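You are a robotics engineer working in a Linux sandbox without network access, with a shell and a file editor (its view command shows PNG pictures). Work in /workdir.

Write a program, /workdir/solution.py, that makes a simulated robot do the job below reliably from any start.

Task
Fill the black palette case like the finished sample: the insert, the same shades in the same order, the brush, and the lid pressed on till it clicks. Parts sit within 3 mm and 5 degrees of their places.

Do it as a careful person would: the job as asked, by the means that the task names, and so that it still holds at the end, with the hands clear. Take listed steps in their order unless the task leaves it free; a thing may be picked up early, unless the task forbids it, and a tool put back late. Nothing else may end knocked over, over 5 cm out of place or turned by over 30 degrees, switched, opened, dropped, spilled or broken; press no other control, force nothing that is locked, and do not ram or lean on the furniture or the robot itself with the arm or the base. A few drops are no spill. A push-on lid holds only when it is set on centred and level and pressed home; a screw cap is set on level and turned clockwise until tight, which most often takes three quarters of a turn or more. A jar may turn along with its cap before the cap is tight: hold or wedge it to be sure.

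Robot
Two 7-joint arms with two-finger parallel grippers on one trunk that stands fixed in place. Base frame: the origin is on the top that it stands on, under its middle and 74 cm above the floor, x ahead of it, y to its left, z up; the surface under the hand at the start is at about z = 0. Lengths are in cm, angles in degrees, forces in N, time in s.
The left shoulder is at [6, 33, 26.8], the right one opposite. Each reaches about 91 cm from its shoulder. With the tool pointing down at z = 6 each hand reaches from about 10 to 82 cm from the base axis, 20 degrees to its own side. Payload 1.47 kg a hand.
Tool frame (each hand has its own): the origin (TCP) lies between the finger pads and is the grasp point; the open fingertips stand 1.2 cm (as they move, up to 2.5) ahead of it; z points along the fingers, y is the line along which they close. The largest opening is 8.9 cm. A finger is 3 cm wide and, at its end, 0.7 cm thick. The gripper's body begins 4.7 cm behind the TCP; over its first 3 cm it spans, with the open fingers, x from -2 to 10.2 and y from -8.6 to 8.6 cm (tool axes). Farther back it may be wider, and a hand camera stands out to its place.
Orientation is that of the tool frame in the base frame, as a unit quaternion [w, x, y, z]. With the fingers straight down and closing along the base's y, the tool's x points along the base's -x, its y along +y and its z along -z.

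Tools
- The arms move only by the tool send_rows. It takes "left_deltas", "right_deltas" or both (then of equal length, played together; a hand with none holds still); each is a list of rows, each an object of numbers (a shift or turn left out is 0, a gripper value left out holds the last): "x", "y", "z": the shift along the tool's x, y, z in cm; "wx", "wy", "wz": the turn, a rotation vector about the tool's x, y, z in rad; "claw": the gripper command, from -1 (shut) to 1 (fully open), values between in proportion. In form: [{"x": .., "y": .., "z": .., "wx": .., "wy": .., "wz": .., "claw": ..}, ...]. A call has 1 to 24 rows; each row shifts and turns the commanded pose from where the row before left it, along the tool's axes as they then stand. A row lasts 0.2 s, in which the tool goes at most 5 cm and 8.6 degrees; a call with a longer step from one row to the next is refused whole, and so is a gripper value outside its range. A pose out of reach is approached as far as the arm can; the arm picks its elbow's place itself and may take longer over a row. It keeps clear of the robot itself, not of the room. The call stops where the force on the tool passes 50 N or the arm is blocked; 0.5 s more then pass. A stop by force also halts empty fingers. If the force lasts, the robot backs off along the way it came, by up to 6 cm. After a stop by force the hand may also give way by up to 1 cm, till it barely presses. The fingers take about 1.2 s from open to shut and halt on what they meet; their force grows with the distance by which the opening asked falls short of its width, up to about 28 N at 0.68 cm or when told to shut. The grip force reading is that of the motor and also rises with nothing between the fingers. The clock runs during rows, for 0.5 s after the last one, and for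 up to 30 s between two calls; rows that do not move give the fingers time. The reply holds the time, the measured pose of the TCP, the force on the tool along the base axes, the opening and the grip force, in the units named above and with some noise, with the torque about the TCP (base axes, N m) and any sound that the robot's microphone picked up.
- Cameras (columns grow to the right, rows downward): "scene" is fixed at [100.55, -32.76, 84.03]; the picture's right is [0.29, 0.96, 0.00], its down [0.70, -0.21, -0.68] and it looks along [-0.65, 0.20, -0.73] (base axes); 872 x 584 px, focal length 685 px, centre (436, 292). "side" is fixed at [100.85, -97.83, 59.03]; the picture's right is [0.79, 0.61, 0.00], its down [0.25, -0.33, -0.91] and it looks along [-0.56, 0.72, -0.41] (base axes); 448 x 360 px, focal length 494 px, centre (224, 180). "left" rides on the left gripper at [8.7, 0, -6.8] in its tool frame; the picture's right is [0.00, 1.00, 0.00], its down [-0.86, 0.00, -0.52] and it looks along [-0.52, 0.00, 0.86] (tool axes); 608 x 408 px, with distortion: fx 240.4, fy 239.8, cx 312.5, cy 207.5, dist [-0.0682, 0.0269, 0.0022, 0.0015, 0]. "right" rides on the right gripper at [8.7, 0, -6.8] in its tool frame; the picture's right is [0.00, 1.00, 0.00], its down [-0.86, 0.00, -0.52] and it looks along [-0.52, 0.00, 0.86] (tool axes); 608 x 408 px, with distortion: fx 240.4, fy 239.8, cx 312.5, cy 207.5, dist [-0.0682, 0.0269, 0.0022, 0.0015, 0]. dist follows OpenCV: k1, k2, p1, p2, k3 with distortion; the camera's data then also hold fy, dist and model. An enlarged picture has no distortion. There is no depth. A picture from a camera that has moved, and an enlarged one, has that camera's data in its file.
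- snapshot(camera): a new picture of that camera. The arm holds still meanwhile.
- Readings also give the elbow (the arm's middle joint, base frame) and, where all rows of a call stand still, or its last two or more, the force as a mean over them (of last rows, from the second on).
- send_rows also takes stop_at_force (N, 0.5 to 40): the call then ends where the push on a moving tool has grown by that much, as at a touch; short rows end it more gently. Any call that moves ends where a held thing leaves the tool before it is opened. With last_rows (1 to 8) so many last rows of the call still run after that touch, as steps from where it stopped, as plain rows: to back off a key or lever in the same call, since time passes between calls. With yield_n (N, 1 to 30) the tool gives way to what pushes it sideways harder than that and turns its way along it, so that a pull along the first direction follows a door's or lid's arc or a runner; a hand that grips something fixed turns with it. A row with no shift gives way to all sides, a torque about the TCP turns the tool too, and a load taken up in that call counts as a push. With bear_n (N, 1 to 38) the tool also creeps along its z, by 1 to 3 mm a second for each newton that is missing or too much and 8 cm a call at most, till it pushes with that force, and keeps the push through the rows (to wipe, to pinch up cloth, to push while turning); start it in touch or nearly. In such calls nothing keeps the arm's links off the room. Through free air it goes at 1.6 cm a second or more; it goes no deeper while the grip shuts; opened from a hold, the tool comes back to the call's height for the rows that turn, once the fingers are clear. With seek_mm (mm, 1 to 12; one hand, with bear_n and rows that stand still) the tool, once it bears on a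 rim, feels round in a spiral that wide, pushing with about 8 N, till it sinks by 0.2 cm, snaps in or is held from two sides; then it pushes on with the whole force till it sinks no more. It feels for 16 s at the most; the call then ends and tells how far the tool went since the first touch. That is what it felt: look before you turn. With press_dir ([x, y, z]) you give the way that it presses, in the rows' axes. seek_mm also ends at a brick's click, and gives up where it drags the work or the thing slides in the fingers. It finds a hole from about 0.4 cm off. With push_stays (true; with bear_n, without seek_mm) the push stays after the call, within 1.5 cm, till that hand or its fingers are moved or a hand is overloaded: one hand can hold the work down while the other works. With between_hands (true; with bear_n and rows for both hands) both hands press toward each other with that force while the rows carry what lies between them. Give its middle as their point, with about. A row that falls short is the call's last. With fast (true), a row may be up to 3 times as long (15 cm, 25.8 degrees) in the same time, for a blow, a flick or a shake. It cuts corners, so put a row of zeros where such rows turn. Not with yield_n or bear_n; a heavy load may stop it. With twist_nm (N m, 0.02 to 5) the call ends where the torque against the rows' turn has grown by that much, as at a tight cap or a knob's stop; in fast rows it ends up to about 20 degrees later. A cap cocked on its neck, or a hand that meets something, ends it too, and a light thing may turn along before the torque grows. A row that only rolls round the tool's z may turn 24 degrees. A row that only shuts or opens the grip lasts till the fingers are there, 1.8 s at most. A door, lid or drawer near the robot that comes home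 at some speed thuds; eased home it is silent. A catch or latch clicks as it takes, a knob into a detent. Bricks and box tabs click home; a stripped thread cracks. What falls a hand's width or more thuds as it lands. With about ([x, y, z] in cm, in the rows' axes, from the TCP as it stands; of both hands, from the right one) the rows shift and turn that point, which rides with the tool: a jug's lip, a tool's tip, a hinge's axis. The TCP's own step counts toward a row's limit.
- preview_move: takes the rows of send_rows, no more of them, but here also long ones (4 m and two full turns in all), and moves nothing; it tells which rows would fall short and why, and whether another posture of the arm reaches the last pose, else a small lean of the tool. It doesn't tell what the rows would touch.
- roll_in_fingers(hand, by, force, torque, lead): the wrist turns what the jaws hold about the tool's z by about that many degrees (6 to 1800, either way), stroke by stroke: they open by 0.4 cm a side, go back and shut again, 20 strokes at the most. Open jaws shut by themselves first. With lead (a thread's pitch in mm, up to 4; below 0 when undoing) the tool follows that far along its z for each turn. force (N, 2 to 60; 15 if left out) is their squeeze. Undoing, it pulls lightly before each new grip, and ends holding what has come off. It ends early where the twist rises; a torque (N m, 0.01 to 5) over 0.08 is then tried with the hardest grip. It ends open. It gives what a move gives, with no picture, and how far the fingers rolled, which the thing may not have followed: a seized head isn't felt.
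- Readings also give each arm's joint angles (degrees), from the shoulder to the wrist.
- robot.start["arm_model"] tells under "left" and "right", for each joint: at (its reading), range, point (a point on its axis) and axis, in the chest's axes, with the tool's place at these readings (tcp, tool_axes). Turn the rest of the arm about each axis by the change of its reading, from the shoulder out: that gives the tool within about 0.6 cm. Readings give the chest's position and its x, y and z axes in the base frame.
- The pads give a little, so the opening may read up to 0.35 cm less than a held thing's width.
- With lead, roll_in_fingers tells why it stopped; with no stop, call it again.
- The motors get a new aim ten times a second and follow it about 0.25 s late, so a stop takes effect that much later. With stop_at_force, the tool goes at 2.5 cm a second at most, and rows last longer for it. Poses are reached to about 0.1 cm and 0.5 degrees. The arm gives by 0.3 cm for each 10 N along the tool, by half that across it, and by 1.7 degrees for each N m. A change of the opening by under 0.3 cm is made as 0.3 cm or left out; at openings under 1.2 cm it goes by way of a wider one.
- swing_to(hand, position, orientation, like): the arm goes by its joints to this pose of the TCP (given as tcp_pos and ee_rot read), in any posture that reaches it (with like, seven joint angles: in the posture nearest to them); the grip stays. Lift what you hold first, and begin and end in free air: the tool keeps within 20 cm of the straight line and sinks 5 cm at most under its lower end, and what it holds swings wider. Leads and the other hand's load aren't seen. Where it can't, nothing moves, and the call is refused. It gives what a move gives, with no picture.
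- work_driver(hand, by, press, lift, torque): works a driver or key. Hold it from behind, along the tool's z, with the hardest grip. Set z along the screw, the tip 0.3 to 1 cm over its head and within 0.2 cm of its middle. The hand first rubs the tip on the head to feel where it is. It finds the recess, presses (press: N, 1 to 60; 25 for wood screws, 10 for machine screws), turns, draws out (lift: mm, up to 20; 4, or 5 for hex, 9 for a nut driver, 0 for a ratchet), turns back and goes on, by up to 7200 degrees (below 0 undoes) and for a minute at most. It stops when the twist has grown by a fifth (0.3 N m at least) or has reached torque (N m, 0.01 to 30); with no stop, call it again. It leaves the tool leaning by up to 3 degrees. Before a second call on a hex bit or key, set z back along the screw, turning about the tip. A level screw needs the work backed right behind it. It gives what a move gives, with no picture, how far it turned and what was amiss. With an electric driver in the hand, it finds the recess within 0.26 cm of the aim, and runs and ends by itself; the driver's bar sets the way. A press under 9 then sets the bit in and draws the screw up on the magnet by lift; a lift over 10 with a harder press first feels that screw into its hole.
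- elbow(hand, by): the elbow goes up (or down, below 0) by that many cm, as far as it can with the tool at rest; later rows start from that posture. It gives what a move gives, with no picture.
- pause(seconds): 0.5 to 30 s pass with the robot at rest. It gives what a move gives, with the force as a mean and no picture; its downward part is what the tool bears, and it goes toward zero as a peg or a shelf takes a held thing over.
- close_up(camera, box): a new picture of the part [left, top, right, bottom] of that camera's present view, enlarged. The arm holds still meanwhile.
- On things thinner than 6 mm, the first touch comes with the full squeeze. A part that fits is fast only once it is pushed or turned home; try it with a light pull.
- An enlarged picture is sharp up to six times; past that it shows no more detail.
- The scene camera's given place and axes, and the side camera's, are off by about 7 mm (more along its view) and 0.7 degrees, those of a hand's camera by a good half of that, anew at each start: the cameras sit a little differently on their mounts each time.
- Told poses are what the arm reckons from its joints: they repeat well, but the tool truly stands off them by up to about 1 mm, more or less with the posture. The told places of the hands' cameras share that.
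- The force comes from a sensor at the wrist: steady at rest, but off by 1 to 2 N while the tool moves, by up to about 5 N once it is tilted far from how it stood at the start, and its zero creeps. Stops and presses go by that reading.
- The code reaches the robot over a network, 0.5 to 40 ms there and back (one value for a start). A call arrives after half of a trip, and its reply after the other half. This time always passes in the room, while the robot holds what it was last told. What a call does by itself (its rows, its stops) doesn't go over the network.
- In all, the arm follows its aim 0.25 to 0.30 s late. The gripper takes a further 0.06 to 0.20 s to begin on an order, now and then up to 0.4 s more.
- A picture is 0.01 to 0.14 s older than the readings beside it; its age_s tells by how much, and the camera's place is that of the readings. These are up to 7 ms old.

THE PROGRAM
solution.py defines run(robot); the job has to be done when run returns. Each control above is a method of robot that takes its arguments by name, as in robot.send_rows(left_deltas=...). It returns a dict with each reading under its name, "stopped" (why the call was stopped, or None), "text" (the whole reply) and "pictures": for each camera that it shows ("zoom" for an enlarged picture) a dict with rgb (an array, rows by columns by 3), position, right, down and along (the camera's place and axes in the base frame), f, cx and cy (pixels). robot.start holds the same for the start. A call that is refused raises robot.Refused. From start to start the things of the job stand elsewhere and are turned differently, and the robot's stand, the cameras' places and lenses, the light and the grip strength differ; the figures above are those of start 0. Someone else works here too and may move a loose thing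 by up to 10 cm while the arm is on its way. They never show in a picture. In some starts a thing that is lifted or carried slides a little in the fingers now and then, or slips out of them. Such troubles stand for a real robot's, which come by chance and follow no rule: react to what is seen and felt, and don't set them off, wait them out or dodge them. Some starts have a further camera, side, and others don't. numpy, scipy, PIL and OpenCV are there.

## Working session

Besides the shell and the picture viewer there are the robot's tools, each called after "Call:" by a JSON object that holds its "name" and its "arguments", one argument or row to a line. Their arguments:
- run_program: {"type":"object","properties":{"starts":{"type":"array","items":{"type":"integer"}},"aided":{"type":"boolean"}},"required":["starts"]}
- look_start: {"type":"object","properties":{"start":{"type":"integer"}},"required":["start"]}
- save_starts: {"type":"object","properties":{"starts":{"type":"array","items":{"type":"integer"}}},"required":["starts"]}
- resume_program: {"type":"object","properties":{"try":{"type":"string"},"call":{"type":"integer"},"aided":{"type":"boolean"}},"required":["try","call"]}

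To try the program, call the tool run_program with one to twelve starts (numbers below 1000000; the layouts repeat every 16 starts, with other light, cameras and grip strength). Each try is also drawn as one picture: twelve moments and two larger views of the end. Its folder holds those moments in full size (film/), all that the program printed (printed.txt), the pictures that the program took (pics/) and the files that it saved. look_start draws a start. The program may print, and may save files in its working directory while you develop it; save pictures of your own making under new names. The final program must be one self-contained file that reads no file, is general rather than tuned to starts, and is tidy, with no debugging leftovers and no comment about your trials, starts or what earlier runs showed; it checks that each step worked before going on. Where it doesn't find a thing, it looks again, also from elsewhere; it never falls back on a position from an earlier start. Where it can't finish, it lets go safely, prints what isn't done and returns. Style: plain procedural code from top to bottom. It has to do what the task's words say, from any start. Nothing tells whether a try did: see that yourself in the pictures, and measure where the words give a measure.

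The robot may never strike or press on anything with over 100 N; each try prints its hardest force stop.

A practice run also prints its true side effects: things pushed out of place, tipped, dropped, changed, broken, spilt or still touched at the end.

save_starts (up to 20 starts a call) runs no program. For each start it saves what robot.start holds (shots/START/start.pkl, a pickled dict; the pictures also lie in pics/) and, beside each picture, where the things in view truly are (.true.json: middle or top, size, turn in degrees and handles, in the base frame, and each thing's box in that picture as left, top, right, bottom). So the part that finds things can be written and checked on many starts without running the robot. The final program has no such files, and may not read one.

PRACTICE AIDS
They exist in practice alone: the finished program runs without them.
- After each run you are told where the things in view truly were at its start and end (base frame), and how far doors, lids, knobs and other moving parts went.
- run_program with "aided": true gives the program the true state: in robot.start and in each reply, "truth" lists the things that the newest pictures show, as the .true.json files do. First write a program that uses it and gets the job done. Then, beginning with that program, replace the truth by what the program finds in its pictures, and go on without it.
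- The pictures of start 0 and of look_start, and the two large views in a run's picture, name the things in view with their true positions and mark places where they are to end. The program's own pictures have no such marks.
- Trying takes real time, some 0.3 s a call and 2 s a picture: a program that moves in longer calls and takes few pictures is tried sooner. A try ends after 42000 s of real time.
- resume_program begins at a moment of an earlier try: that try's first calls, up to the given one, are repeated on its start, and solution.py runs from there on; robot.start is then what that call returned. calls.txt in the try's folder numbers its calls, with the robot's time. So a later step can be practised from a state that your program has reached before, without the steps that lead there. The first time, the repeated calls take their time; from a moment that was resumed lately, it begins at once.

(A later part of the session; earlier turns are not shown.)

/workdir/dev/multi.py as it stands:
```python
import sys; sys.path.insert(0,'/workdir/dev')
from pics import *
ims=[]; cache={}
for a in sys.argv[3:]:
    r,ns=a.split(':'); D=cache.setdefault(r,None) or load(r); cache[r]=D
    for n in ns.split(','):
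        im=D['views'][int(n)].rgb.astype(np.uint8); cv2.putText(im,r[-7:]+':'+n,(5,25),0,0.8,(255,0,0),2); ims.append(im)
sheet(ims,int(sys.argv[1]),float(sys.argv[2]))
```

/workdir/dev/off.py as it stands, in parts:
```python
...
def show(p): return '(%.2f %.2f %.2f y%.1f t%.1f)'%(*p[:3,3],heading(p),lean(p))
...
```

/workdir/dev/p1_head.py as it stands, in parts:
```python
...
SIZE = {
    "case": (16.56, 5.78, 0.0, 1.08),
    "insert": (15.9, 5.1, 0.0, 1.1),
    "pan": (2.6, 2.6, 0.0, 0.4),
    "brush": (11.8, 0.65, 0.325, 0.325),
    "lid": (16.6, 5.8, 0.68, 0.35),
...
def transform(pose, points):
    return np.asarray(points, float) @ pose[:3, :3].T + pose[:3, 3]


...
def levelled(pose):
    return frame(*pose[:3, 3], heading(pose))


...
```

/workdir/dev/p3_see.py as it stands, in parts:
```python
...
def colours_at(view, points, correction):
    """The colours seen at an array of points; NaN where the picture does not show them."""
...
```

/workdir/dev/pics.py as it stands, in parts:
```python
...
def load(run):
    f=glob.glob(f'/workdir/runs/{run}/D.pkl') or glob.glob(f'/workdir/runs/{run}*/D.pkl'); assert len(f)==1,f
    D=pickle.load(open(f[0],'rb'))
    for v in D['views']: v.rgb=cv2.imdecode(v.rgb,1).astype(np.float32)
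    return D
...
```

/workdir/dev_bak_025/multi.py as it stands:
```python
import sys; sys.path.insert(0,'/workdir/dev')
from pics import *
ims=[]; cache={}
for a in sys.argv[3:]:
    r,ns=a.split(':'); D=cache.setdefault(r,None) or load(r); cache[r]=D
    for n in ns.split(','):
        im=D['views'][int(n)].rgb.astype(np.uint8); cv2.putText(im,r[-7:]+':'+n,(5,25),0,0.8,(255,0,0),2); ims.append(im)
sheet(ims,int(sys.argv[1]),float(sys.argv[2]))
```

```bash
cd /workdir && for r in 48 55 56; do echo == $r; grep -n -A22 'left the tool' runs/030_start$r/log.txt | tail -26 | cut -c1-170; done
```

```text
== 48
465-    cand pan 60 2.5 0.85(49.6 -24.2 0) 0.52(48.0 -22.5 0)
466-    shade [ 76. 147.  88.] [112.  67. 137.] 0.90 False
--
602:  t584 send (35.06 -14.48 6.07 y-45.2 t0.0)  err [-11.34   6.83  -0.15] [ 0.02 -0.26  0.05] F [0.7, -0.1, 0.2] w 1.76 forced: the held thing left the tool at row 0
603-< set_in shade 4 False  t584
604-> put_back 
605-  t586 send (47.89 -17.71 8.97 y-45.2 t0.3)  err [-0.04 -0.01 -0.03] [-0.  0.  0.] F [0.5, 0.0, 0.1] w 1.76 
606-< put_back  False  t586
607-> locate insert
608-  open 8.88 -> 8.88 0.1 F [0.3, 0.0, 0.2] (47.93 -17.70 8.94 y-45.2 t0.3)
609-  t589 send (47.89 -17.71 10.50 y-45.2 t0.3)  err [-0.02  0.04 -0.04] [ 0.    0.   -0.11] F [0.3, 0.3, 0.2] w 8.88 
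610-  t591 send (39.00 -13.84 10.50 y-45.2 t0.0)  err [-0.02  0.03  0.06] [-0.38  0.28 -0.16] F [0.8, 0.0, 0.5] w 8.88 
611-  t591 send (39.00 -13.84 8.61 y-45.2 t0.0)  err [-0.01  0.01  0.01] [-0.19  0.45 -0.05] F [0.6, -0.1, 0.5] w 8.88 
612-    fit#78 insert [74] from (37.79 -16.10 2.43 y134.8 t0.2) -> (37.80 -16.08 2.45 y134.7 t0.0) q1.00
613-  t594 send (35.89 -16.91 8.63 y-45.2 t0.0)  err [-0.01  0.06 -0.04] [-0.44  0.43 -0.2 ] F [0.5, -0.6, 0.0] w 8.88 
614-    fit#79 insert [74, 75] from (37.80 -16.08 2.45 y134.7 t0.0) -> (37.79 -16.09 2.40 y134.8 t0.1) q1.00
615-< locate insert  (37.79 -16.09 2.40 y134.8 t0.1) off seat (0.03 -0.01 -0.00 y0.1 t0.1) t594
616-> locate shade 4
617-  open 8.88 -> 8.88 0.0 F [0.5, -0.4, 0.1] (35.97 -16.84 8.59 y-45.3 t0.5)
618-  t598 send (35.89 -16.91 10.50 y-45.2 t0.0)  err [0.05 0.1  0.03] [-0.33  0.39 -0.05] F [0.8, -0.4, 0.0] w 8.88 
619-  t600 send (49.11 -15.45 10.50 y-45.3 t0.0)  err [ 0.02 -0.03  0.02] [-0.23  0.34 -0.25] F [0.5, -0.1, 0.4] w 8.88 
620-  t600 send (49.11 -15.45 7.46 y-45.3 t0.0)  err [ 0.   -0.02 -0.05] [-0.12  0.3  -0.25] F [1.1, 0.3, 0.3] w 8.88 
621-    fit#80 pan [76] from (47.90 -17.72 1.28 y-45.2 t0.0) -> (47.90 -17.72 1.28 y-45.2 t0.0) q0.00
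622-    shade [225. 195. 155.] [239. 121.  57.] 0.41 False
623-    cand pan 76 2.5 0.65(51.3 -18.6 0)
624-    shade [162. 157. 155.] [239. 121.  57.] 0.65 False
== 55
127-  open 4.30 -> 5.12 27.0 F [-0.3, 0.1, 0.5] (34.30 -3.01 3.53 y39.3 t0.3)
128-  t192 send (34.29 -3.00 4.98 y38.9 t0.3)  err [ 0.08  0.02 -0.01] [-0.21  0.46  0.31] F [0.1, -0.3, 0.2] w 5.12 
--
217:  t286 send (41.40 -20.98 6.09 y-44.9 t0.0)  err [-9.68 -1.85  0.03] [ 0.26  0.02 -0.3 ] F [-0.1, -0.6, 0.2] w 1.76 forced: the held thing left the tool at row 1
218-< set_in shade 1 False  t286
219-> put_back 
220-  t288 send (46.91 -29.14 9.12 y-45.2 t0.3)  err [ 0.02 -0.05 -0.01] [-0.04 -0.11 -0.  ] F [0.0, -0.1, 0.5] w 1.76 
221-< put_back  False  t288
222-> locate insert
223-  open 8.88 -> 8.88 0.1 F [0.1, -0.1, 0.5] (46.86 -29.15 9.11 y-45.2 t0.2)
224-  t291 send (46.91 -29.14 10.50 y-45.2 t0.3)  err [ 0.01 -0.01 -0.04] [-0.15 -0.06 -0.  ] F [0.1, -0.4, 0.2] w 8.88 
225-  t293 send (38.49 -14.16 10.50 y-44.9 t0.0)  err [ 0.04 -0.11 -0.05] [-0.3  -0.12  0.1 ] F [-0.1, -0.7, 0.8] w 8.88 
226-  t294 send (38.49 -14.16 9.04 y-44.9 t0.0)  err [ 0.05 -0.03 -0.01] [-0.32  0.13  0.1 ] F [0.0, -0.3, 0.3] w 8.88 
227-    fit#27 insert [34] from (37.60 -16.06 2.47 y135.1 t0.4) -> (37.58 -16.07 2.42 y135.1 t0.2) q1.00
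228-  t296 send (35.37 -17.28 9.00 y-44.9 t0.0)  err [ 0.04 -0.1  -0.07] [-0.47  0.07  0.1 ] F [-0.1, 0.0, 0.6] w 8.88 
229-    fit#28 insert [34, 35] from (37.58 -16.07 2.42 y135.1 t0.2) -> (37.58 -16.07 2.45 y135.1 t0.4) q1.00
230-< locate insert  (37.58 -16.07 2.45 y135.1 t0.4) off seat (0.04 0.02 0.03 y0.0 t0.4) t297
231-> locate shade 1
232-  open 8.88 -> 8.88 0.1 F [0.1, 0.1, 0.6] (35.31 -17.29 8.95 y-44.8 t0.3)
233-  t300 send (35.37 -17.28 10.50 y-44.9 t0.0)  err [ 0.07 -0.05 -0.04] [-0.36  0.03  0.21] F [-0.5, -0.2, 0.2] w 8.88 
234-  t302 send (47.80 -27.24 10.50 y-44.9 t0.0)  err [ 0.2   0.   -0.09] [-0.32  0.13  0.06] F [0.3, -0.7, 0.3] w 8.88 
235-  t303 send (47.80 -27.24 7.88 y-44.9 t0.0)  err [ 0.07  0.   -0.07] [-0.32  0.13  0.06] F [0.0, -0.4, 0.4] w 8.88 
236-    fit#29 pan [36] from (46.90 -29.15 1.30 y-45.2 t0.0) -> (46.78 -29.28 1.35 y-45.2 t0.3) q0.04
237-    shade [224. 201. 166.] [234. 149. 176.] 0.27 False
238-    cand pan 36 2.5
239-    cand pan 36 1.3
== 56
501-    cand pan 64 2.5 0.96(49.3 -24.0 0)
502-    shade [ 83. 161. 102.] [122.  76. 160.] 0.89 False
--
720:  t674 send (34.89 -14.40 6.05 y-44.8 t0.0)  err [-10.68   6.34   0.  ] [-0.06  0.15 -0.16] F [0.4, -0.1, 0.4] w 1.75 forced: the held thing left the tool at row 0
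721-< set_in shade 4 False  t674
722-> put_back 
723-  t676 send (46.93 -17.45 9.03 y-44.9 t0.2)  err [0.03 0.   0.04] [0. 0. 0.] F [0.1, -0.1, 0.5] w 1.75 
724-< put_back  False  t676
725-> locate insert
726-  open 8.88 -> 8.89 0.0 F [0.2, -0.2, 0.7] (46.93 -17.44 9.08 y-44.9 t0.2)
727-  t680 send (46.93 -17.45 10.50 y-44.9 t0.2)  err [-0.01  0.03  0.06] [-0.04 -0.11  0.  ] F [0.1, -0.1, 0.3] w 8.89 
728-  t681 send (38.40 -13.77 10.50 y-44.8 t0.0)  err [0.02 0.   0.07] [-0.3  -0.12 -0.16] F [0.5, -0.2, 0.6] w 8.89 
729-  t682 send (38.40 -13.77 9.65 y-44.8 t0.0)  err [-0.02 -0.05  0.07] [-0.04 -0.11 -0.16] F [0.2, 0.1, 0.6] w 8.89 
730-    fit#91 insert [85] from (37.64 -16.00 2.43 y135.2 t0.2) -> (37.65 -15.97 2.46 y135.2 t0.2) q1.00
731-  t684 send (35.32 -16.87 9.68 y-44.8 t0.0)  err [-0.01  0.04  0.06] [-0.3  -0.12 -0.16] F [0.1, -0.2, 0.3] w 8.89 
732-    fit#92 insert [85, 86] from (37.65 -15.97 2.46 y135.2 t0.2) -> (37.64 -15.99 2.42 y135.2 t0.2) q1.00
733-< locate insert  (37.64 -15.99 2.42 y135.2 t0.2) off seat (0.06 -0.07 0.04 y0.1 t0.2) t685
734-> locate shade 4
735-  open 8.88 -> 8.89 0.0 F [0.2, 0.1, 0.5] (35.31 -16.83 9.72 y-44.9 t0.2)
736-  t688 send (35.32 -16.87 10.50 y-44.8 t0.0)  err [ 0.   -0.    0.05] [-0.15 -0.06 -0.01] F [0.2, 0.0, 0.5] w 8.89 
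737-  t689 send (47.70 -15.22 10.50 y-44.9 t0.0)  err [-0.03 -0.01  0.02] [-0.15 -0.06  0.15] F [0.1, 0.0, 0.5] w 8.89 
738-  t690 send (47.70 -15.22 8.48 y-44.9 t0.0)  err [-0.02  0.    0.07] [-0.26 -0.02 -0.  ] F [0.2, -0.1, 0.7] w 8.89 
739-    fit#93 pan [87] from (46.93 -17.44 1.26 y-44.9 t0.0) -> (46.65 -17.88 1.38 y-44.9 t1.5) q0.05
740-    shade [209. 184. 152.] [243. 126.  62.] 0.41 False
741-    cand pan 87 2.5
742-    cand pan 87 1.3 0.46(46.2 -19.8 0)
```

```bash
cd /workdir && cat dev/pics.py dev/off.py; python3 dev/multi.py 3 0.55 030_start48:76,77,78 030_start55:36,37,38 030_start56:87,88,89
```

```text
import sys,pickle,glob,cv2,numpy as np
def load(run):
    f=glob.glob(f'/workdir/runs/{run}/D.pkl') or glob.glob(f'/workdir/runs/{run}*/D.pkl'); assert len(f)==1,f
    D=pickle.load(open(f[0],'rb'))
    for v in D['views']: v.rgb=cv2.imdecode(v.rgb,1).astype(np.float32)
    return D
def sheet(ims,cols=2,scale=1.0,out='/tmp/a.png'):
    ims=[cv2.resize(np.clip(i,0,255).astype(np.uint8),(int(608*scale),int(408*scale)),interpolation=cv2.INTER_AREA) for i in ims]
    while len(ims)%cols: ims.append(ims[0]*0)
    cv2.imwrite(out,np.vstack([np.hstack(ims[k:k+cols]) for k in range(0,len(ims),cols)])[...,::-1])
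if __name__=='__main__':
    D=load(sys.argv[1]); ims=[]
    for n in sys.argv[2].split(','):
        im=D['views'][int(n)].rgb.astype(np.uint8); cv2.putText(im,n,(5,25),0,0.8,(255,0,0),2); ims.append(im)
    sheet(ims,int(sys.argv[3]) if len(sys.argv)>3 else 2,float(sys.argv[4]) if len(sys.argv)>4 else 1)
import sys,pickle,glob,time
sys.path.insert(0,'/workdir/dev')
from pics import load,sheet
exec(''.join(open(f'/workdir/dev/{n}.py').read() for n in ('p1_head','p2_move','p3_see','p4_find')))
LAST=[]
np.set_printoptions(suppress=True,linewidth=200,precision=2)
def show(p): return '(%.2f %.2f %.2f y%.1f t%.1f)'%(*p[:3,3],heading(p),lean(p))
def draw(job,view,kind,pose,reach=0.15):
    im=np.clip(view.rgb,0,255).astype(np.uint8).copy()
    e=find_edges(view,kind,pose,job.correction,reach)
    if len(e):
        for m,r in zip(project(view,transform(pose,e[:,:3]),job.correction),e):
            cv2.circle(im,tuple(np.round((m-.5)*16).astype(int)),16,(0,0,255),-1,cv2.LINE_AA,4)
            cv2.circle(im,tuple(np.round((r[3:5]-.5)*16).astype(int)),16,(0,255,0) if r[7] else (255,0,0),-1,cv2.LINE_AA,4)
    return im
def sides(job,view,kind,pose,reach=0.15):
    e=find_edges(view,kind,pose,job.correction,reach); r=edge_errors(view,e,pose,job.correction)
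    return ' '.join('%d:%.3f(%d)'%(k,np.median(r[(e[:,8]==k)&(e[:,7]>0)]),np.sum((e[:,8]==k)&(e[:,7]>0))) for k in np.unique(e[e[:,7]>0,8]))
```

View /tmp/a.png

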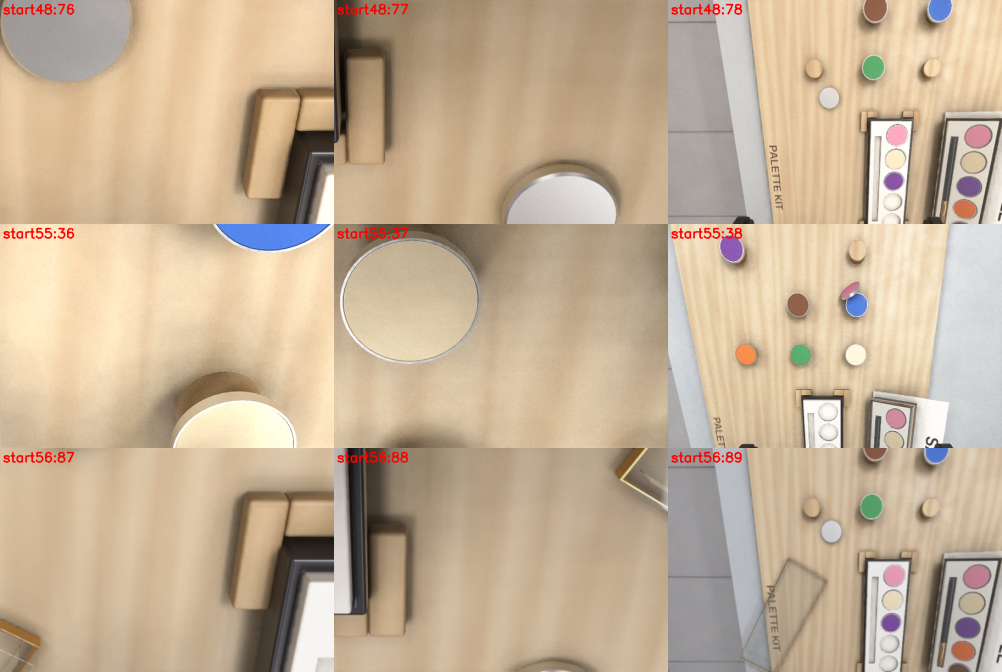

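```bash
cd /workdir && grep -n -B3 -A24 '^> pick_up shade 5' runs/030_start49/log.txt | sed -n 28,100p | cut -c1-160; echo; grep -E 'fit#.* insert .*\[[0-9]+, [0-9]+\]|fit#.* case .*\[[0-9]+, [0-9]+\]|^[<>] (pick_up|set_in|nudge)' runs/030_start57/log.txt | sed 's/from.*->//' | cut -c1-100 | head -60
```

```text
701-< locate insert  (41.19 -19.39 2.36 y135.2 t0.2) off seat (0.08 -0.10 -0.01 y0.1 t0.2) t683
--
769-  t708 send (47.21 -26.16 8.47 y-44.9 t0.0)  err [ 0.08 -0.07  0.04] [ 0.06 -0.15  0.13] F [0.2, -0.2, -0.8] w 8.88 
770-    fit#105 pan [90, 91] from (49.09 -25.47 1.41 y0.8 t15.1) -> (49.14 -25.49 1.56 y0.7 t17.8) q0.81
771-< locate shade 5  (49.14 -25.49 1.56 y0.7 t17.8) t709
772:> pick_up shade 5 
773-  open 4.00 -> 3.96 0.0 F [-0.1, 0.1, -0.7] (47.14 -26.12 8.51 y-44.8 t0.1)
774-  t712 send (49.12 -25.43 6.07 y-44.8 t0.0)  err [0.04 0.   0.01] [ 0.26  0.02 -0.02] F [0.0, -0.1, -0.4] w 3.96 
775-  t714 send (49.12 -25.43 4.57 y-44.8 t0.0) {'stop_at_force': 4} err [ 0.11 -0.01 -0.04] [ 0.11 -0.04 -0.06] F [0.1, 0.1, -0.4] w 3.96 
776-  t715 send (49.17 -25.48 4.32 y-44.7 t0.1) {'stop_at_force': 3} err [ 0.08 -0.   -0.02] [ 0.17 -0.07 -0.1 ] F [-0.3, 0.0, -0.8] w 3.96 
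777-  t716 send (49.18 -25.48 4.07 y-44.7 t0.1) {'stop_at_force': 3} err [ 0.09 -0.01 -0.02] [ 0.23 -0.1  -0.14] F [-0.3, 0.1, -0.6] w 3.96 
778-  t717 send (49.18 -25.48 3.82 y-44.6 t0.2) {'stop_at_force': 3} err [0.08 0.01 0.03] [ 0.3  -0.12 -0.17] F [-0.3, 0.1, -0.6] w 3.96 
779-  t718 send (49.17 -25.49 3.57 y-44.6 t0.3) {'stop_at_force': 3} err [0.08 0.02 0.17] [ 0.36 -0.15 -0.21] F [-0.2, 0.0, -0.3] w 3.96 stopped in row 3 (right
780-  open 1.80 -> 1.76 0.3 F [-1.0, 0.6, 4.4] (49.14 -25.41 3.87 y-44.3 t0.0)
781-  open 4.00 -> 3.96 0.0 F [-0.3, -0.1, -0.7] (49.13 -25.41 3.89 y-44.3 t0.0)
782-  t725 send (49.13 -25.42 6.74 y-44.8 t0.1)  err [ 0.05  0.01 -0.05] [-0.11  0.04  0.51] F [-0.2, 0.1, -0.6] w 3.96 
783-< pick_up shade 5  False (-0.00 0.00 1.93 y-0.0 t0.1) t725
784-> put_back 
785-< put_back  False  t725
786-> locate insert
787-  open 8.88 -> 8.88 0.0 F [-0.3, 0.1, -0.6] (49.11 -25.39 6.68 y-44.3 t0.0)
788-  t729 send (49.13 -25.42 10.50 y-44.8 t0.1)  err [ 0.02 -0.02 -0.07] [-0.21  0.09  0.51] F [0.0, 0.4, -0.4] w 8.88 
789-  t730 send (42.42 -16.96 10.50 y-44.8 t0.0)  err [ 0.03 -0.11  0.03] [-0.17  0.19  0.29] F [-0.1, -0.1, -0.6] w 8.88 
790-  t731 send (42.42 -16.96 9.41 y-44.8 t0.0)  err [ 0.05 -0.09  0.04] [-0.17  0.19  0.4 ] F [-0.2, 0.0, -0.4] w 8.88 
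791-    fit#106 insert [92] from (41.19 -19.39 2.36 y135.2 t0.2) -> (41.17 -19.41 2.39 y135.2 t0.1) q1.00
792-  t733 send (39.30 -20.10 9.45 y-44.8 t0.0)  err [ 0.03 -0.12 -0.01] [-0.27  0.24  0.29] F [-0.1, -0.2, -0.5] w 8.88 
793-    fit#107 insert [92, 93] from (41.17 -19.41 2.39 y135.2 t0.1) -> (41.16 -19.42 2.37 y135.2 t0.1) q1.00
794-< locate insert  (41.16 -19.42 2.37 y135.2 t0.1) off seat (0.09 -0.05 -0.01 y0.1 t0.1) t734
795-> locate shade 5
796-  open 8.88 -> 8.88 0.1 F [0.0, 0.0, -0.5] (39.22 -20.13 9.44 y-44.5 t0.3)
--
802-  t742 send (47.03 -26.39 8.48 y-44.9 t0.0)  err [ 0.02 -0.06 -0.02] [-0.27  0.24  0.39] F [0.1, 0.1, -0.3] w 8.88 
803-    fit#109 pan [94, 95] from (48.90 -25.70 1.43 y-0.3 t14.2) -> (48.97 -25.74 1.56 y-0.3 t14.1) q1.00
804-< locate shade 5  (48.97 -25.74 1.56 y-0.3 t14.1) t742
805:> pick_up shade 5 
806-  open 4.00 -> 4.0 0.0 F [0.1, 0.1, -0.3] (46.97 -26.40 8.45 y-44.4 t0.4)
807-  t750 send (48.97 -25.69 6.07 y135.6 t0.0)  err [-0.07  0.04  0.08] [-0.04 -0.11  0.32] F [-0.2, -0.4, -0.5] w 3.96 
808-  t752 send (48.97 -25.69 4.57 y135.6 t0.0) {'stop_at_force': 4} err [-0.07  0.03  0.08] [-0.04 -0.11  0.17] F [-0.2, -0.3, -0.3] w 4.0 
809-  t753 send (49.01 -25.71 4.32 y135.5 t0.1) {'stop_at_force': 3} err [-0.03  0.02  0.12] [-0.07 -0.17  0.27] F [-0.1, 0.0, -0.4] w 3.96 
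810-  t754 send (49.01 -25.70 4.07 y135.4 t0.1) {'stop_at_force': 3} err [-0.03  0.06  0.14] [-0.1  -0.23  0.37] F [-0.2, -0.3, -0.5] w 3.96 
811-  t755 send (49.02 -25.68 3.82 y135.3 t0.2) {'stop_at_force': 3} err [-0.04 -0.02  0.15] [-0.12 -0.3   0.47] F [-0.2, 0.2, -0.4] w 3.96 
812-  t757 send (49.00 -25.71 3.57 y135.2 t0.3) {'stop_at_force': 3} err [-0.06 -0.07  0.2 ] [-0.15 -0.36  0.57] F [-0.2, -0.3, -0.4] w 3.96 stopped in row 3 (r
813-  open 1.80 -> 1.96 0.2 F [-0.1, 0.0, -0.4] (48.99 -25.69 3.85 y135.8 t0.4)
814-  open 4.00 -> 3.96 0.0 F [-0.1, 0.1, -0.5] (48.99 -25.69 3.85 y135.8 t0.4)
815-  t764 send (48.99 -25.69 6.86 y135.7 t0.4)  err [ 0.03  0.03 -0.01] [-0.   -0.    0.15] F [0.2, -0.3, -0.6] w 3.96 
816-< pick_up shade 5  False (-0.00 0.00 1.93 y-0.0 t0.1) t764
817-> put_back 
818-< put_back  False  t764
819-> locate insert
820-  open 8.88 -> 8.84 0.0 F [0.1, -0.2, -0.5] (49.00 -25.73 6.85 y135.8 t0.4)
821-  t768 send (48.99 -25.69 10.50 y135.7 t0.4)  err [-0.03  0.04  0.05] [0.15 0.06 0.15] F [-0.3, 0.0, -0.5] w 8.84 
822-  t773 send (42.38 -16.98 10.50 y-44.8 t0.0)  err [ 0.02  0.   -0.06] [0.15 0.06 0.06] F [0.0, 0.1, -0.4] w 8.84 
823-  t773 send (42.38 -16.98 9.42 y-44.8 t0.0)  err [ 0.01 -0.01 -0.06] [0.09 0.21 0.27] F [0.3, -0.3, -0.6] w 8.84 
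824-    fit#110 insert [96] from (41.16 -19.42 2.37 y135.2 t0.1) -> (41.18 -19.40 2.40 y135.2 t0.1) q1.00
825-  t776 send (39.31 -20.08 9.45 y-44.8 t0.0)  err [ 0.   -0.04 -0.03] [-0.02  0.26  0.27] F [-0.3, -0.1, -0.2] w 8.84 
826-    fit#111 insert [96, 97] from (41.18 -19.40 2.40 y135.2 t0.1) -> (41.20 -19.39 2.44 y135.2 t0.3) q1.00
827-< locate insert  (41.20 -19.39 2.44 y135.2 t0.3) off seat (0.08 -0.10 0.06 y0.1 t0.3) t777
828-> locate shade 5
829-  open 8.88 -> 8.84 0.1 F [-0.2, 0.0, -0.2] (39.33 -20.07 9.43 y-44.6 t0.1)
--
835-  t784 send (46.93 -26.67 8.46 y-44.9 t0.0)  err [ 0.01 -0.05 -0.01] [-0.3  -0.12 -0.13] F [-0.2, -0.5, -0.6] w 8.84 
836-    fit#113 pan [98, 99] from (48.80 -25.99 1.40 y-0.6 t12.4) -> (48.90 -26.03 1.60 y-0.6 t12.5) q1.00
837-< locate shade 5  (48.90 -26.03 1.60 y-0.6 t12.5) t785
838:> pick_up shade 5 
839-  open 4.00 -> 3.96 0.1 F [-0.2, -0.1, -0.6] (46.92 -26.69 8.46 y-45.0 t0.2)
840-  t788 send (48.89 -25.99 6.11 y-44.4 t0.0)  err [ 0.02  0.12 -0.01] [-0.21  0.09 -0.14] F [-0.2, -0.3, -0.2] w 3.96 
841-  t790 send (48.89 -25.99 4.61 y-44.4 t0.0) {'stop_at_force': 4} err [-0.03 -0.02 -0.08] [-0.21  0.09 -0.14] F [-0.2, -0.1, -0.3] w 3.96 
842-  t791 send (48.89 -25.97 4.36 y-44.3 t0.1) {'stop_at_force': 3} err [ 0.06  0.01 -0.04] [-0.28 -0.01 -0.22] F [-0.1, -0.4, -0.5] w 3.96 
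843-  t792 send (48.91 -26.01 4.11 y-44.2 t0.2) {'stop_at_force': 3} err [-0.02  0.07 -0.01] [ 0.14 -0.01  0.17] F [-0.1, -0.6, -0.3] w 3.96 
844-  t793 send (48.86 -26.02 3.86 y-44.4 t0.0) {'stop_at_force': 3} err [-0.04  0.04 -0.02] [-0.26 -0.02 -0.14] F [0.0, -0.4, -0.4] w 3.96 
845-  t795 send (48.85 -26.00 3.64 y-44.3 t0.2) {'stop_at_force': 3} err [0.02 0.05 0.12] [-0.41 -0.03 -0.25] F [0.2, -0.4, -0.1] w 3.96 stopped in row 3 (right
846-  open 1.80 -> 1.76 0.2 F [0.1, 0.5, 2.1] (48.90 -25.92 3.87 y-44.6 t0.4)
847-  open 4.00 -> 3.96 0.1 F [0.0, -0.2, -0.3] (48.80 -25.98 3.74 y-44.5 t0.3)

    fit#3 case [10, 11]  (37.65 -16.22 1.80 y134.7 t0.4) q0.99
    fit#12 case [19, 20]  (37.62 -16.28 1.88 y134.6 t0.4) q0.99
    fit#14 insert [21, 22]  (40.09 -0.87 1.88 y-144.9 t0.8) q0.94
> pick_up insert 
< pick_up insert  True (0.00 0.00 1.54 y180.0 t0.8) t160
> set_in insert
< set_in insert False  t167
    fit#20 insert [23, 24]  (41.74 -6.67 1.85 y162.1 t0.5) q0.94
> pick_up insert 
< pick_up insert  True (0.00 0.00 1.57 y180.0 t0.5) t189
> set_in insert
< set_in insert True  t215
    fit#26 insert [28, 29]  (37.71 -16.16 2.85 y134.6 t0.4) q1.00
    fit#28 insert [30, 31]  (37.73 -16.21 2.33 y134.7 t0.5) q1.00
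> pick_up shade 1 
< pick_up shade 1  True (0.00 0.00 1.96 y0.0 t0.5) t276
> set_in shade 1
< set_in shade 1 False  t281
    fit#32 insert [34, 35]  (37.70 -16.21 2.31 y134.7 t0.8) q0.94
> pick_up shade 1 
< pick_up shade 1  True (0.00 0.00 2.02 y-0.0 t0.5) t334
> set_in shade 1
< set_in shade 1 True  t357
    fit#46 insert [46, 47]  (37.74 -16.19 2.36 y134.7 t0.5) q0.94
> pick_up shade 2 
< pick_up shade 2  True (0.00 0.00 2.00 y-0.0 t0.4) t395
> set_in shade 2
< set_in shade 2 False  t400
    fit#50 insert [50, 51]  (37.72 -16.19 2.35 y134.7 t1.0) q1.00
> pick_up shade 2 
< pick_up shade 2  True (0.05 -0.01 1.97 y-15.0 t15.1) t453
> set_in shade 2
< set_in shade 2 False  t457
    fit#62 insert [60, 61]  (38.09 -15.88 2.40 y135.2 t0.7) q1.00
> pick_up shade 2 
< pick_up shade 2  True (-0.00 0.00 2.01 y-0.0 t0.5) t511
> set_in shade 2
< set_in shade 2 True  t534
    fit#72 insert [69, 70]  (38.06 -15.91 2.38 y135.1 t0.7) q1.00
> pick_up shade 3 
< pick_up shade 3  True (-0.00 0.00 1.93 y0.0 t0.7) t570
> set_in shade 3
< set_in shade 3 False  t576
    fit#76 insert [73, 74]  (38.06 -15.92 2.35 y135.1 t0.5) q1.00
> pick_up shade 3 
< pick_up shade 3  True (0.00 0.00 2.03 y-0.0 t0.8) t623
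> set_in shade 3
< set_in shade 3 True  t644
    fit#92 insert [85, 86]  (38.12 -15.84 2.41 y135.1 t1.2) q1.00
> pick_up shade 4 
< pick_up shade 4  True (-0.00 0.00 1.96 y-0.0 t0.6) t679
> set_in shade 4
< set_in shade 4 False  t686
    fit#96 insert [89, 90]  (38.12 -15.83 2.41 y135.1 t1.6) q0.99
> pick_up shade 4 
< pick_up shade 4  True (0.00 0.00 1.98 y-0.0 t0.5) t716
> set_in shade 4
< set_in shade 4 True  t737
    fit#107 insert [98, 99]  (38.13 -15.82 2.39 y135.2 t1.0) q1.00
> pick_up shade 5 
```

```bash
cd /workdir && awk '/^< set_in shade 2 False  t400/{f=1} f{print} /^< set_in shade 2 False  t457/{exit}' runs/030_start57/log.txt | grep -v 'shade \[' | tail -32 | cut -c1-190; python3 dev/multi.py 3 0.55 030_start49:91,95,99 030_start57:56,57,58
```

```text
    cand pan 54 1.2 0.98(49.9 -24.4 0) 0.98(55.0 -19.3 0) 0.97(41.8 -21.1 0) 0.95(43.2 -24.9 0) 0.75(43.9 -19.9 0) 0.65(33.7 -9.7 0) 0.56(29.5 -32.2 0) 0.54(35.2 -13.6 0) 0.53(38.2 -22.8 0)
  t432 send (44.08 -22.53 10.50 y-45.4 t0.0)  err [ 0.01 -0.02  0.05] [0.24 0.27 0.12] F [0.3, 0.2, 0.4] w 8.89 
  t433 send (44.08 -22.53 7.77 y-45.4 t0.0)  err [0.01 0.07 0.06] [0.04 0.11 0.12] F [0.4, -0.2, 0.6] w 8.89 
    fit#55 pan [55] from (43.19 -24.90 1.20 y0.0 t0.0) -> (43.11 -24.91 1.56 y0.9 t14.7) q1.00
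  t435 send (44.08 -22.53 8.35 y-45.4 t0.0)  err [-0.    0.01  0.02] [-0.    0.    0.12] F [-0.1, 0.0, 0.1] w 8.89 
  t436 send (40.87 -25.63 8.35 y-45.4 t0.0)  err [-0.01  0.04  0.  ] [ 0.   -0.    0.01] F [-0.1, 0.2, 0.2] w 8.89 
    fit#56 pan [55, 56] from (43.11 -24.91 1.56 y0.9 t14.7) -> (43.12 -24.91 1.59 y1.0 t15.1) q0.97
< locate shade 2  (43.12 -24.91 1.59 y1.0 t15.1) t437
> pick_up shade 2 
  open 4.00 -> 3.96 0.1 F [0.1, 0.0, 0.0] (40.90 -25.60 8.34 y-45.3 t0.1)
  t441 send (43.09 -24.88 8.12 y-61.3 t0.0)  err [ 0.02  0.01 -0.04] [0.31 0.08 0.14] F [0.1, -0.1, 0.5] w 3.96 
  t441 send (43.09 -24.88 6.11 y-61.3 t0.0)  err [0.03 0.   0.04] [0.37 0.18 0.24] F [-0.4, -0.1, 0.1] w 3.96 
  t443 send (43.09 -24.88 4.61 y-61.3 t0.0) {'stop_at_force': 4} err [-0.01  0.01 -0.01] [0.22 0.14 0.24] F [0.0, 0.2, -0.3] w 3.96 
  t444 send (43.09 -24.87 4.36 y-61.5 t0.2) {'stop_at_force': 3} err [-0.01  0.08 -0.01] [0.34 0.22 0.39] F [0.2, -0.3, 0.9] w 3.96 
  t445 send (43.05 -24.89 4.11 y-61.6 t0.3) {'stop_at_force': 3} err [0.01 0.07 0.06] [0.   0.19 0.12] F [0.2, 0.0, -0.1] w 3.96 
  t446 send (43.04 -24.91 3.86 y-61.5 t0.2) {'stop_at_force': 3} err [0.   0.04 0.07] [-0.15  0.2  -0.08] F [0.1, -0.2, -0.1] w 3.96 
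  t447 send (43.05 -24.90 3.61 y-61.4 t0.2) {'stop_at_force': 3} err [-0.    0.04  0.06] [0.17 0.33 0.27] F [-0.1, 0.0, 0.0] w 3.96 
  t448 send (43.05 -24.90 3.54 y-61.5 t0.3) {'stop_at_force': 3} err [0.01 0.05 0.13] [0.3  0.41 0.42] F [0.2, -0.1, 0.2] w 3.96 
  t449 send (43.05 -24.90 3.48 y-61.6 t0.4) {'stop_at_force': 3} err [-0.01  0.06  0.08] [ 0.02 -0.2   0.05] F [-0.2, 0.3, 0.3] w 3.96 
  open 1.80 -> 2.55 16.9 F [-1.4, -2.9, 0.5] (43.01 -24.98 3.51 y-61.5 t0.1)
  t453 send (43.05 -24.90 4.98 y-61.6 t0.4)  err [ 0.04 -0.03  0.01] [0.11 0.41 0.15] F [0.1, -0.1, -0.2] w 2.55 
< pick_up shade 2  True (0.05 -0.01 1.97 y-15.0 t15.1) t453
> set_in shade 2
  t454 send (43.05 -24.90 6.21 y-61.6 t0.4)  err [ 0.04 -0.01  0.06] [0.11 0.41 0.15] F [0.4, -0.2, 0.0] w 2.55 
  t455 send (39.27 -18.91 6.21 y-45.3 t0.0)  err [-0.05 -0.04  0.04] [-0.04 -0.11  0.05] F [0.3, -0.1, 0.0] w 2.55 
> measure_load shade 2
    fit#57 pan [57] from (39.33 -19.01 4.28 y-30.3 t14.9) -> (39.19 -18.98 4.33 y-30.3 t15.5) q1.00
< measure_load shade 2 True (0.03 0.10 1.91 y-15.0 t15.6) t456
> check_base shade 2
    fit#58 insert [58] from (37.72 -16.19 2.35 y134.7 t1.0) -> (37.62 -16.34 2.41 y134.9 t0.9) q0.59
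< check_base shade 2 False (37.72 -16.19 2.35 y134.7 t1.0) t457
< set_in shade 2 False  t457
```

View /tmp/a.png

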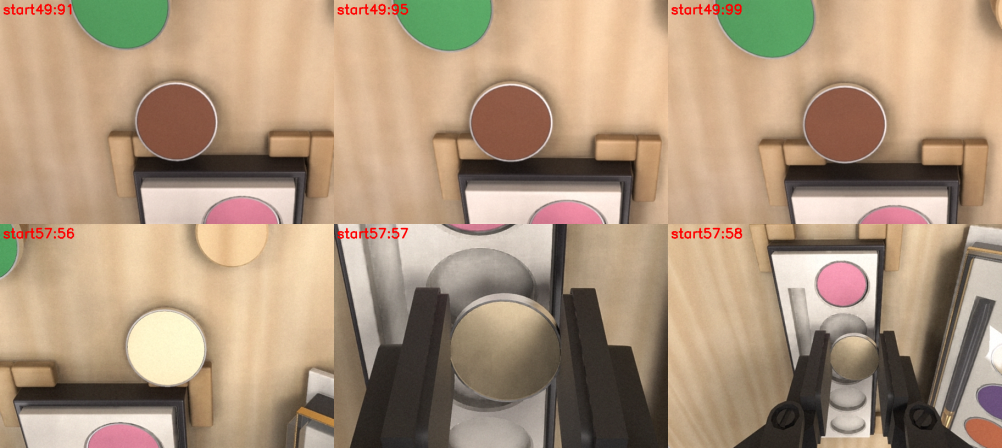

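```bash
cd /workdir && awk '/^< set_in shade 2 False  t457/{f=1} f{print} /fit#62/{exit}' runs/030_start57/log.txt | grep -v 'shade \[' | cut -c1-170; cat shots/0/pics/*scene*.true.json 2>/dev/null | python3 -c "
import json,sys
d=json.load(sys.stdin)
for t in (d if isinstance(d,list) else d.get('things',d)): print(str(t)[:220])"
```

```text
< set_in shade 2 False  t457
> put_back 
  t458 send (39.27 -18.91 7.27 y-45.3 t0.0)  err [ 0.05 -0.04  0.02] [-0.15 -0.06  0.05] F [-0.3, -0.1, -0.1] w 2.55 
  t460 send (44.39 -29.16 7.27 y-45.4 t0.0)  err [-0.01  0.11  0.08] [0.04 0.11 0.22] F [0.2, 0.3, -0.1] w 2.55 
  t460 send (44.39 -29.16 5.78 y-45.4 t0.0)  err [-0.03  0.06  0.1 ] [ 0.   -0.    0.01] F [-0.3, 0.3, 0.1] w 2.55 
  t462 send (44.35 -29.17 5.53 y-45.4 t0.0) {'stop_at_force': 3} err [-0.02  0.01  0.1 ] [ 0.   -0.    0.02] F [0.2, 0.2, 0.3] w 2.55 
  t463 send (44.36 -29.16 5.28 y-45.4 t0.0) {'stop_at_force': 3} err [0.04 0.   0.07] [ 0.   -0.    0.02] F [0.0, 0.1, -0.1] w 2.55 
  t464 send (44.39 -29.18 5.03 y-45.4 t0.0) {'stop_at_force': 3} err [0.01 0.07 0.1 ] [ 0.   -0.    0.14] F [-0.1, 0.5, 0.3] w 2.55 
  t465 send (44.36 -29.21 4.78 y-45.5 t0.0) {'stop_at_force': 3} err [0.01 0.11 0.13] [ 0.   -0.    0.21] F [0.0, 0.5, 0.3] w 2.55 
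  t466 send (44.34 -29.23 4.53 y-45.6 t0.0) {'stop_at_force': 3} err [0.01 0.12 0.19] [ 0.   -0.    0.17] F [0.0, 0.2, 0.5] w 2.55 stopped in row 3 (right hand): the forc
> let_go 
  open 2.95 -> 2.97 0.0 F [0.2, 0.1, 0.0] (44.42 -29.14 4.72 y-45.3 t0.0)
  open 3.30 -> 3.28 0.1 F [0.0, 0.4, -0.3] (44.42 -29.14 4.72 y-45.3 t0.0)
  open 3.65 -> 3.67 0.1 F [0.2, 0.3, -0.2] (44.42 -29.14 4.71 y-45.3 t0.0)
  open 4.00 -> 3.96 0.1 F [0.1, 0.2, -0.1] (44.42 -29.15 4.71 y-45.3 t0.0)
  t478 send (44.42 -29.14 7.72 y-45.4 t0.0)  err [-0.   -0.07 -0.03] [0. 0. 0.] F [0.6, 0.1, -0.3] w 3.96 
> clings shade 2
    fit#59 pan [59] from (44.81 -28.80 5.87 y-30.4 t15.6) -> (45.07 -28.77 5.82 y-30.4 t15.8) q0.15
    fit#60 pan [59] from (43.84 -29.75 5.87 y-30.4 t15.6) -> (44.07 -29.60 5.85 y-30.4 t15.9) q0.11
< clings shade 2 False  t479
< let_go    t479
< put_back  True  t479
> locate insert
  open 8.88 -> 8.89 0.1 F [0.6, 0.1, -0.2] (44.37 -29.18 7.69 y-45.3 t0.1)
  t483 send (44.42 -29.14 10.50 y-45.4 t0.0)  err [0.   0.01 0.09] [-0.11  0.04  0.11] F [-0.3, 0.0, 0.3] w 8.89 
  t484 send (38.60 -13.81 10.50 y-45.3 t0.0)  err [ 0.08 -0.04 -0.01] [ 0.11 -0.04  0.05] F [0.1, -0.1, 0.0] w 8.89 
  t485 send (38.60 -13.81 8.92 y-45.3 t0.0)  err [ 0.07 -0.06  0.05] [ 0.09  0.21 -0.05] F [-0.1, -0.1, 0.2] w 8.89 
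    fit#61 insert [60] from (37.72 -16.19 2.35 y134.7 t1.0) -> (38.08 -15.88 2.37 y135.2 t0.5) q1.00
  t487 send (35.83 -16.60 8.94 y-45.3 t0.0)  err [-0.02 -0.03  0.01] [-0.11  0.04  0.05] F [0.2, -0.1, 0.4] w 8.89 
    fit#62 insert [60, 61] from (38.08 -15.88 2.37 y135.2 t0.5) -> (38.09 -15.88 2.40 y135.2 t0.7) q1.00
{'name': 'palette insert', 'centre': [22.3, 5.8, 1.5], 'size': [15.9, 5.1, 1.1], 'yaw': -42.0, 'tilt': 0, 'foot_top_z': [0.9, 2.0], 'box': [490, 217, 545, 287]}
{'name': 'pink eyeshadow', 'centre': [52.6, -37.2, 2.3], 'size': [2.6, 2.6, 0.4], 'yaw': 135.0, 'tilt': 0, 'foot_top_z': [2.1, 2.5], 'box': [297, 455, 317, 474]}
{'name': 'cream eyeshadow', 'centre': [44.4, -29.1, 2.3], 'size': [2.6, 2.6, 0.4], 'yaw': 135.0, 'tilt': 0, 'foot_top_z': [2.1, 2.5], 'box': [344, 392, 362, 408]}
{'name': 'purple eyeshadow', 'centre': [62.4, -27.3, 2.3], 'size': [2.6, 2.6, 0.4], 'yaw': 135.0, 'tilt': 0, 'foot_top_z': [2.1, 2.5], 'box': [388, 500, 409, 521]}
{'name': 'orange eyeshadow', 'centre': [54.3, -19.2, 2.3], 'size': [2.6, 2.6, 0.4], 'yaw': 135.0, 'tilt': 0, 'foot_top_z': [2.1, 2.5], 'box': [430, 430, 449, 448]}
{'name': 'brown eyeshadow', 'centre': [53.5, -28.3, 2.3], 'size': [2.6, 2.6, 0.4], 'yaw': 135.0, 'tilt': 0, 'foot_top_z': [2.1, 2.5], 'box': [364, 443, 384, 461]}
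{'name': 'eye brush', 'centre': [30.6, 6.6, 2.1], 'size': [11.8, 0.7, 0.6], 'yaw': 135.0, 'tilt': 0, 'foot_top_z': [1.8, 2.4], 'box': [529, 261, 556, 304]}
{'name': 'palette lid', 'centre': [13.7, -6.2, 1.4], 'size': [16.6, 5.8, 1.0], 'yaw': 43.0, 'tilt': 0, 'foot_top_z': [0.9, 2.0], 'box': [392, 207, 489, 261]}
{'name': 'blue eyeshadow', 'centre': [48.5, -33.2, 2.3], 'size': [2.6, 2.6, 0.4], 'yaw': 135.0, 'tilt': 0, 'foot_top_z': [2.1, 2.5], 'box': [321, 423, 340, 440]}
{'name': 'finished sample', 'centre': [30.1, -23.6, 3.9], 'size': [18.0, 9.0, 5.9], 'yaw': 135.0, 'tilt': 0, 'foot_top_z': [0.9, 6.8], 'box': [307, 254, 416, 372]}
{'name': 'green eyeshadow', 'centre': [49.4, -24.2, 2.3], 'size': [2.6, 2.6, 0.4], 'yaw': 135.0, 'tilt': 0, 'foot_top_z': [2.1, 2.5], 'box': [386, 411, 405, 428]}
{'name': 'palette case', 'centre': [37.7, -16.0, 1.5], 'size': [16.6, 5.8, 1.1], 'yaw': 135.0, 'tilt': 0, 'foot_top_z': [0.9, 2.0], 'box': [383, 302, 467, 395]}
{'name': 'palette kit board', 'centre': [38.4, -15.3, 1.1], 'size': [64.0, 32.0, 2.1], 'yaw': 135.0, 'tilt': 0, 'foot_top_z': [0.0, 2.1], 'box': [217, 202, 598, 584]}
```

```bash
cd /workdir && cat dev/debug.py | head -90; cat > /tmp/j.py <<'E'
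exec(open('/workdir/dev/off.py').read())
D=load('030_start48'); print(D.keys())
E
python3 /tmp/j.py
```

```text
# ---- debug wrappers (development only)
import pickle as _pk, time as _tm
_LOG = open('log.txt', 'w'); _VIEWS = []; _FITS = []
np.set_printoptions(suppress=True, linewidth=200, precision=2)
def log(*a): print(*a, file=_LOG, flush=True)
def show(p): return 'None' if p is None else '(%.2f %.2f %.2f y%.1f t%.1f)' % (*p[:3, 3], heading(p), lean(p))
_take = take_picture
def take_picture(job, box):
    v = _take(job, box); v.n = len(_VIEWS); _VIEWS.append(v); return v
_fit = fit_part
def fit_part(job, views, kind, guess, *a, **k):
    p, q = _fit(job, views, kind, guess, *a, **k)
    _FITS.append(([v.n for v in views], kind, guess, p, q, job.correction, [list(v.screens) for v in views], a, k))
    log('    fit#%d' % (len(_FITS) - 1), kind, [v.n for v in views], 'from', show(guess), '->', show(p), 'q%.2f' % q)
    return p, q
_send = send
def send(job, goal, step=4.0, **o):
    ok = _send(job, goal, step, **o); r = job.reply
    e = to_vector(inv(tool_pose(r)) @ goal)
    extra = [l for l in r['text'].splitlines() if any(w in l.lower() for w in ('sound', 'click', 'thud', 'heard'))]
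    log('  t%.0f send' % r['time_s'], show(goal), o or '', 'err', e[:3], np.degrees(e[3:]), 'F', r['right_wrist_force'], 'w', opening(job), r['stopped'] or '', *extra)
    return ok
_open = set_opening
def set_opening(job, width, sink=0.0):
    _open(job, width, sink); log('  open %.2f ->' % width, opening(job), job.reply['right_grip_force'], 'F', job.reply['right_wrist_force'], show(tool_pose(job.reply)))
def _trace(name, tell=lambda r, *a: ''):
    f = globals()[name]
    def g(job, *a, **k):
        label = ' '.join(x.name if hasattr(x, 'name') else '' for x in a)
        log('>', name, label)
        r = f(job, *a, **k)
        log('<', name, label, r if isinstance(r, (bool, np.bool_)) else '', tell(r, job, *a), 't%.0f' % job.reply['time_s'])
        return r
    globals()[name] = g
_trace('locate', lambda r, job, t: show(t.pose) + (' off seat ' + show(inv(seat_of(job, t)) @ t.pose) if t.base is not None and apart(seat_of(job, t), t.pose) < 3 else ''))
_trace('pick_up', lambda r, job, *a: show(job.in_hand))
_trace('measure_load', lambda r, job, *a: show(job.in_hand))
_trace('check_base', lambda r, job, p: show(p.base.pose))
_trace('feel_height', lambda r, job: (job.rim, to_vector(job.correction) * [1, 1, 1, 57, 57, 57]))
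_trace('plan', lambda r, job: (show(job.sample), [(t.name, show(t.pose), t.colour) for t in job.things]))
_trace('let_go')
_trace('touch_down', lambda r, job, s: 'felt %.2f' % (tip_height(job) - s[2, 3]))
for _n in ('set_in', 'put_back', 'fit_in', 'push_insert_home', 'click_lid_shut', 'brush_lies_low', 'clings', 'nudge_into_well'): _trace(_n)
_press = press
def press(job, done):
    def d():
        r = done(); log('   press', show(tool_pose(job.reply)), job.reply['right_wrist_force'], opening(job), job.reply.get('heard'), [l for l in job.reply['text'].splitlines() if 'heard' in l], job.reply['stopped'], r); return r
    r = _press(job, d); log('   eased', show(tool_pose(job.reply)), job.reply['right_wrist_force']); return r
_match = match_shades
def match_shades(w, o):
    r = _match(w, o); log('   match', np.round(w).tolist(), r); return r
_shade = has_its_colour
def has_its_colour(job, thing, view, pose):
    r = _shade(job, thing, view, pose)
    if thing.kind == 'pan':
        c = powder_colour(view, pose, job.correction); log('    shade', c.round(), thing.colour.round(), '%.2f' % shade_gap(thing.colour, c), r)
    if thing.kind == 'insert' and not r: log('    not white', show(pose))
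    return r
_cand = candidates
def candidates(job, view, kind, z):
    r = _cand(job, view, kind, z); log('    cand', kind, view.n, '%.1f' % z, *['%.2f(%.1f %.1f %.0f)' % (s, *p[:2, 3], heading(p)) for s, p in r[:9]]); return r
_reach = reachable
def reachable(job, goal):
    r = _reach(job, goal)
    if not r: log('    unreachable', show(goal))
    return r
_run = run
def run(robot):
    try: _run(robot)
    finally:
        for v in _VIEWS: v.rgb = cv2.imencode('.png', v.rgb.astype(np.uint8))[1]
        _pk.dump(dict(views=_VIEWS, fits=_FITS), open('D.pkl', 'wb'))
        log('cpu', _tm.process_time())
dict_keys(['views', 'fits'])
```

```bash
cd /workdir && cat > /tmp/j.py <<'E'
exec(open('/workdir/dev/off.py').read())
D=load('030_start48')
f=[f for f in D['fits'] if f[1]=='case' and len(f[0])>4][0]
case=levelled(f[3]); corr=f[5]; print(show(case), f[0])
ims=[]
for n in f[0][:10:2]:
    v=D['views'][n]; v.screens=[]
    x,y=np.meshgrid(np.arange(-10.5,10.5,0.02),np.arange(5,-5,-0.02))
    im=np.nan_to_num(colours_at(v,transform(case,np.dstack([x,y,0*x-0.45])),corr)).astype(np.uint8).copy()
    for k in range(-10,11): cv2.line(im,(int((k+10.5)/0.02),0),(int((k+10.5)/0.02),12),(255,0,0),1)
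    for k in range(-4,5): cv2.line(im,(0,int((5-k)/0.02)),(12,int((5-k)/0.02)),(255,0,0),1)
    a,b=SIZE['case'][0]/2+0.7,SIZE['case'][1]/2+0.7
    cv2.rectangle(im,(int((10.5-a)/.02),int((5-b)/.02)),(int((10.5+a)/.02),int((5+b)/.02)),(0,0,255),1)
    ims.append(im)
cv2.imwrite('/tmp/a.png',np.vstack([ims[0],ims[3]])[...,::-1])
E
python3 /tmp/j.py
```

```text
(37.78 -16.14 1.80 y134.7 t0.0) [1, 2, 3, 4, 5, 6, 7, 8, 9]
```

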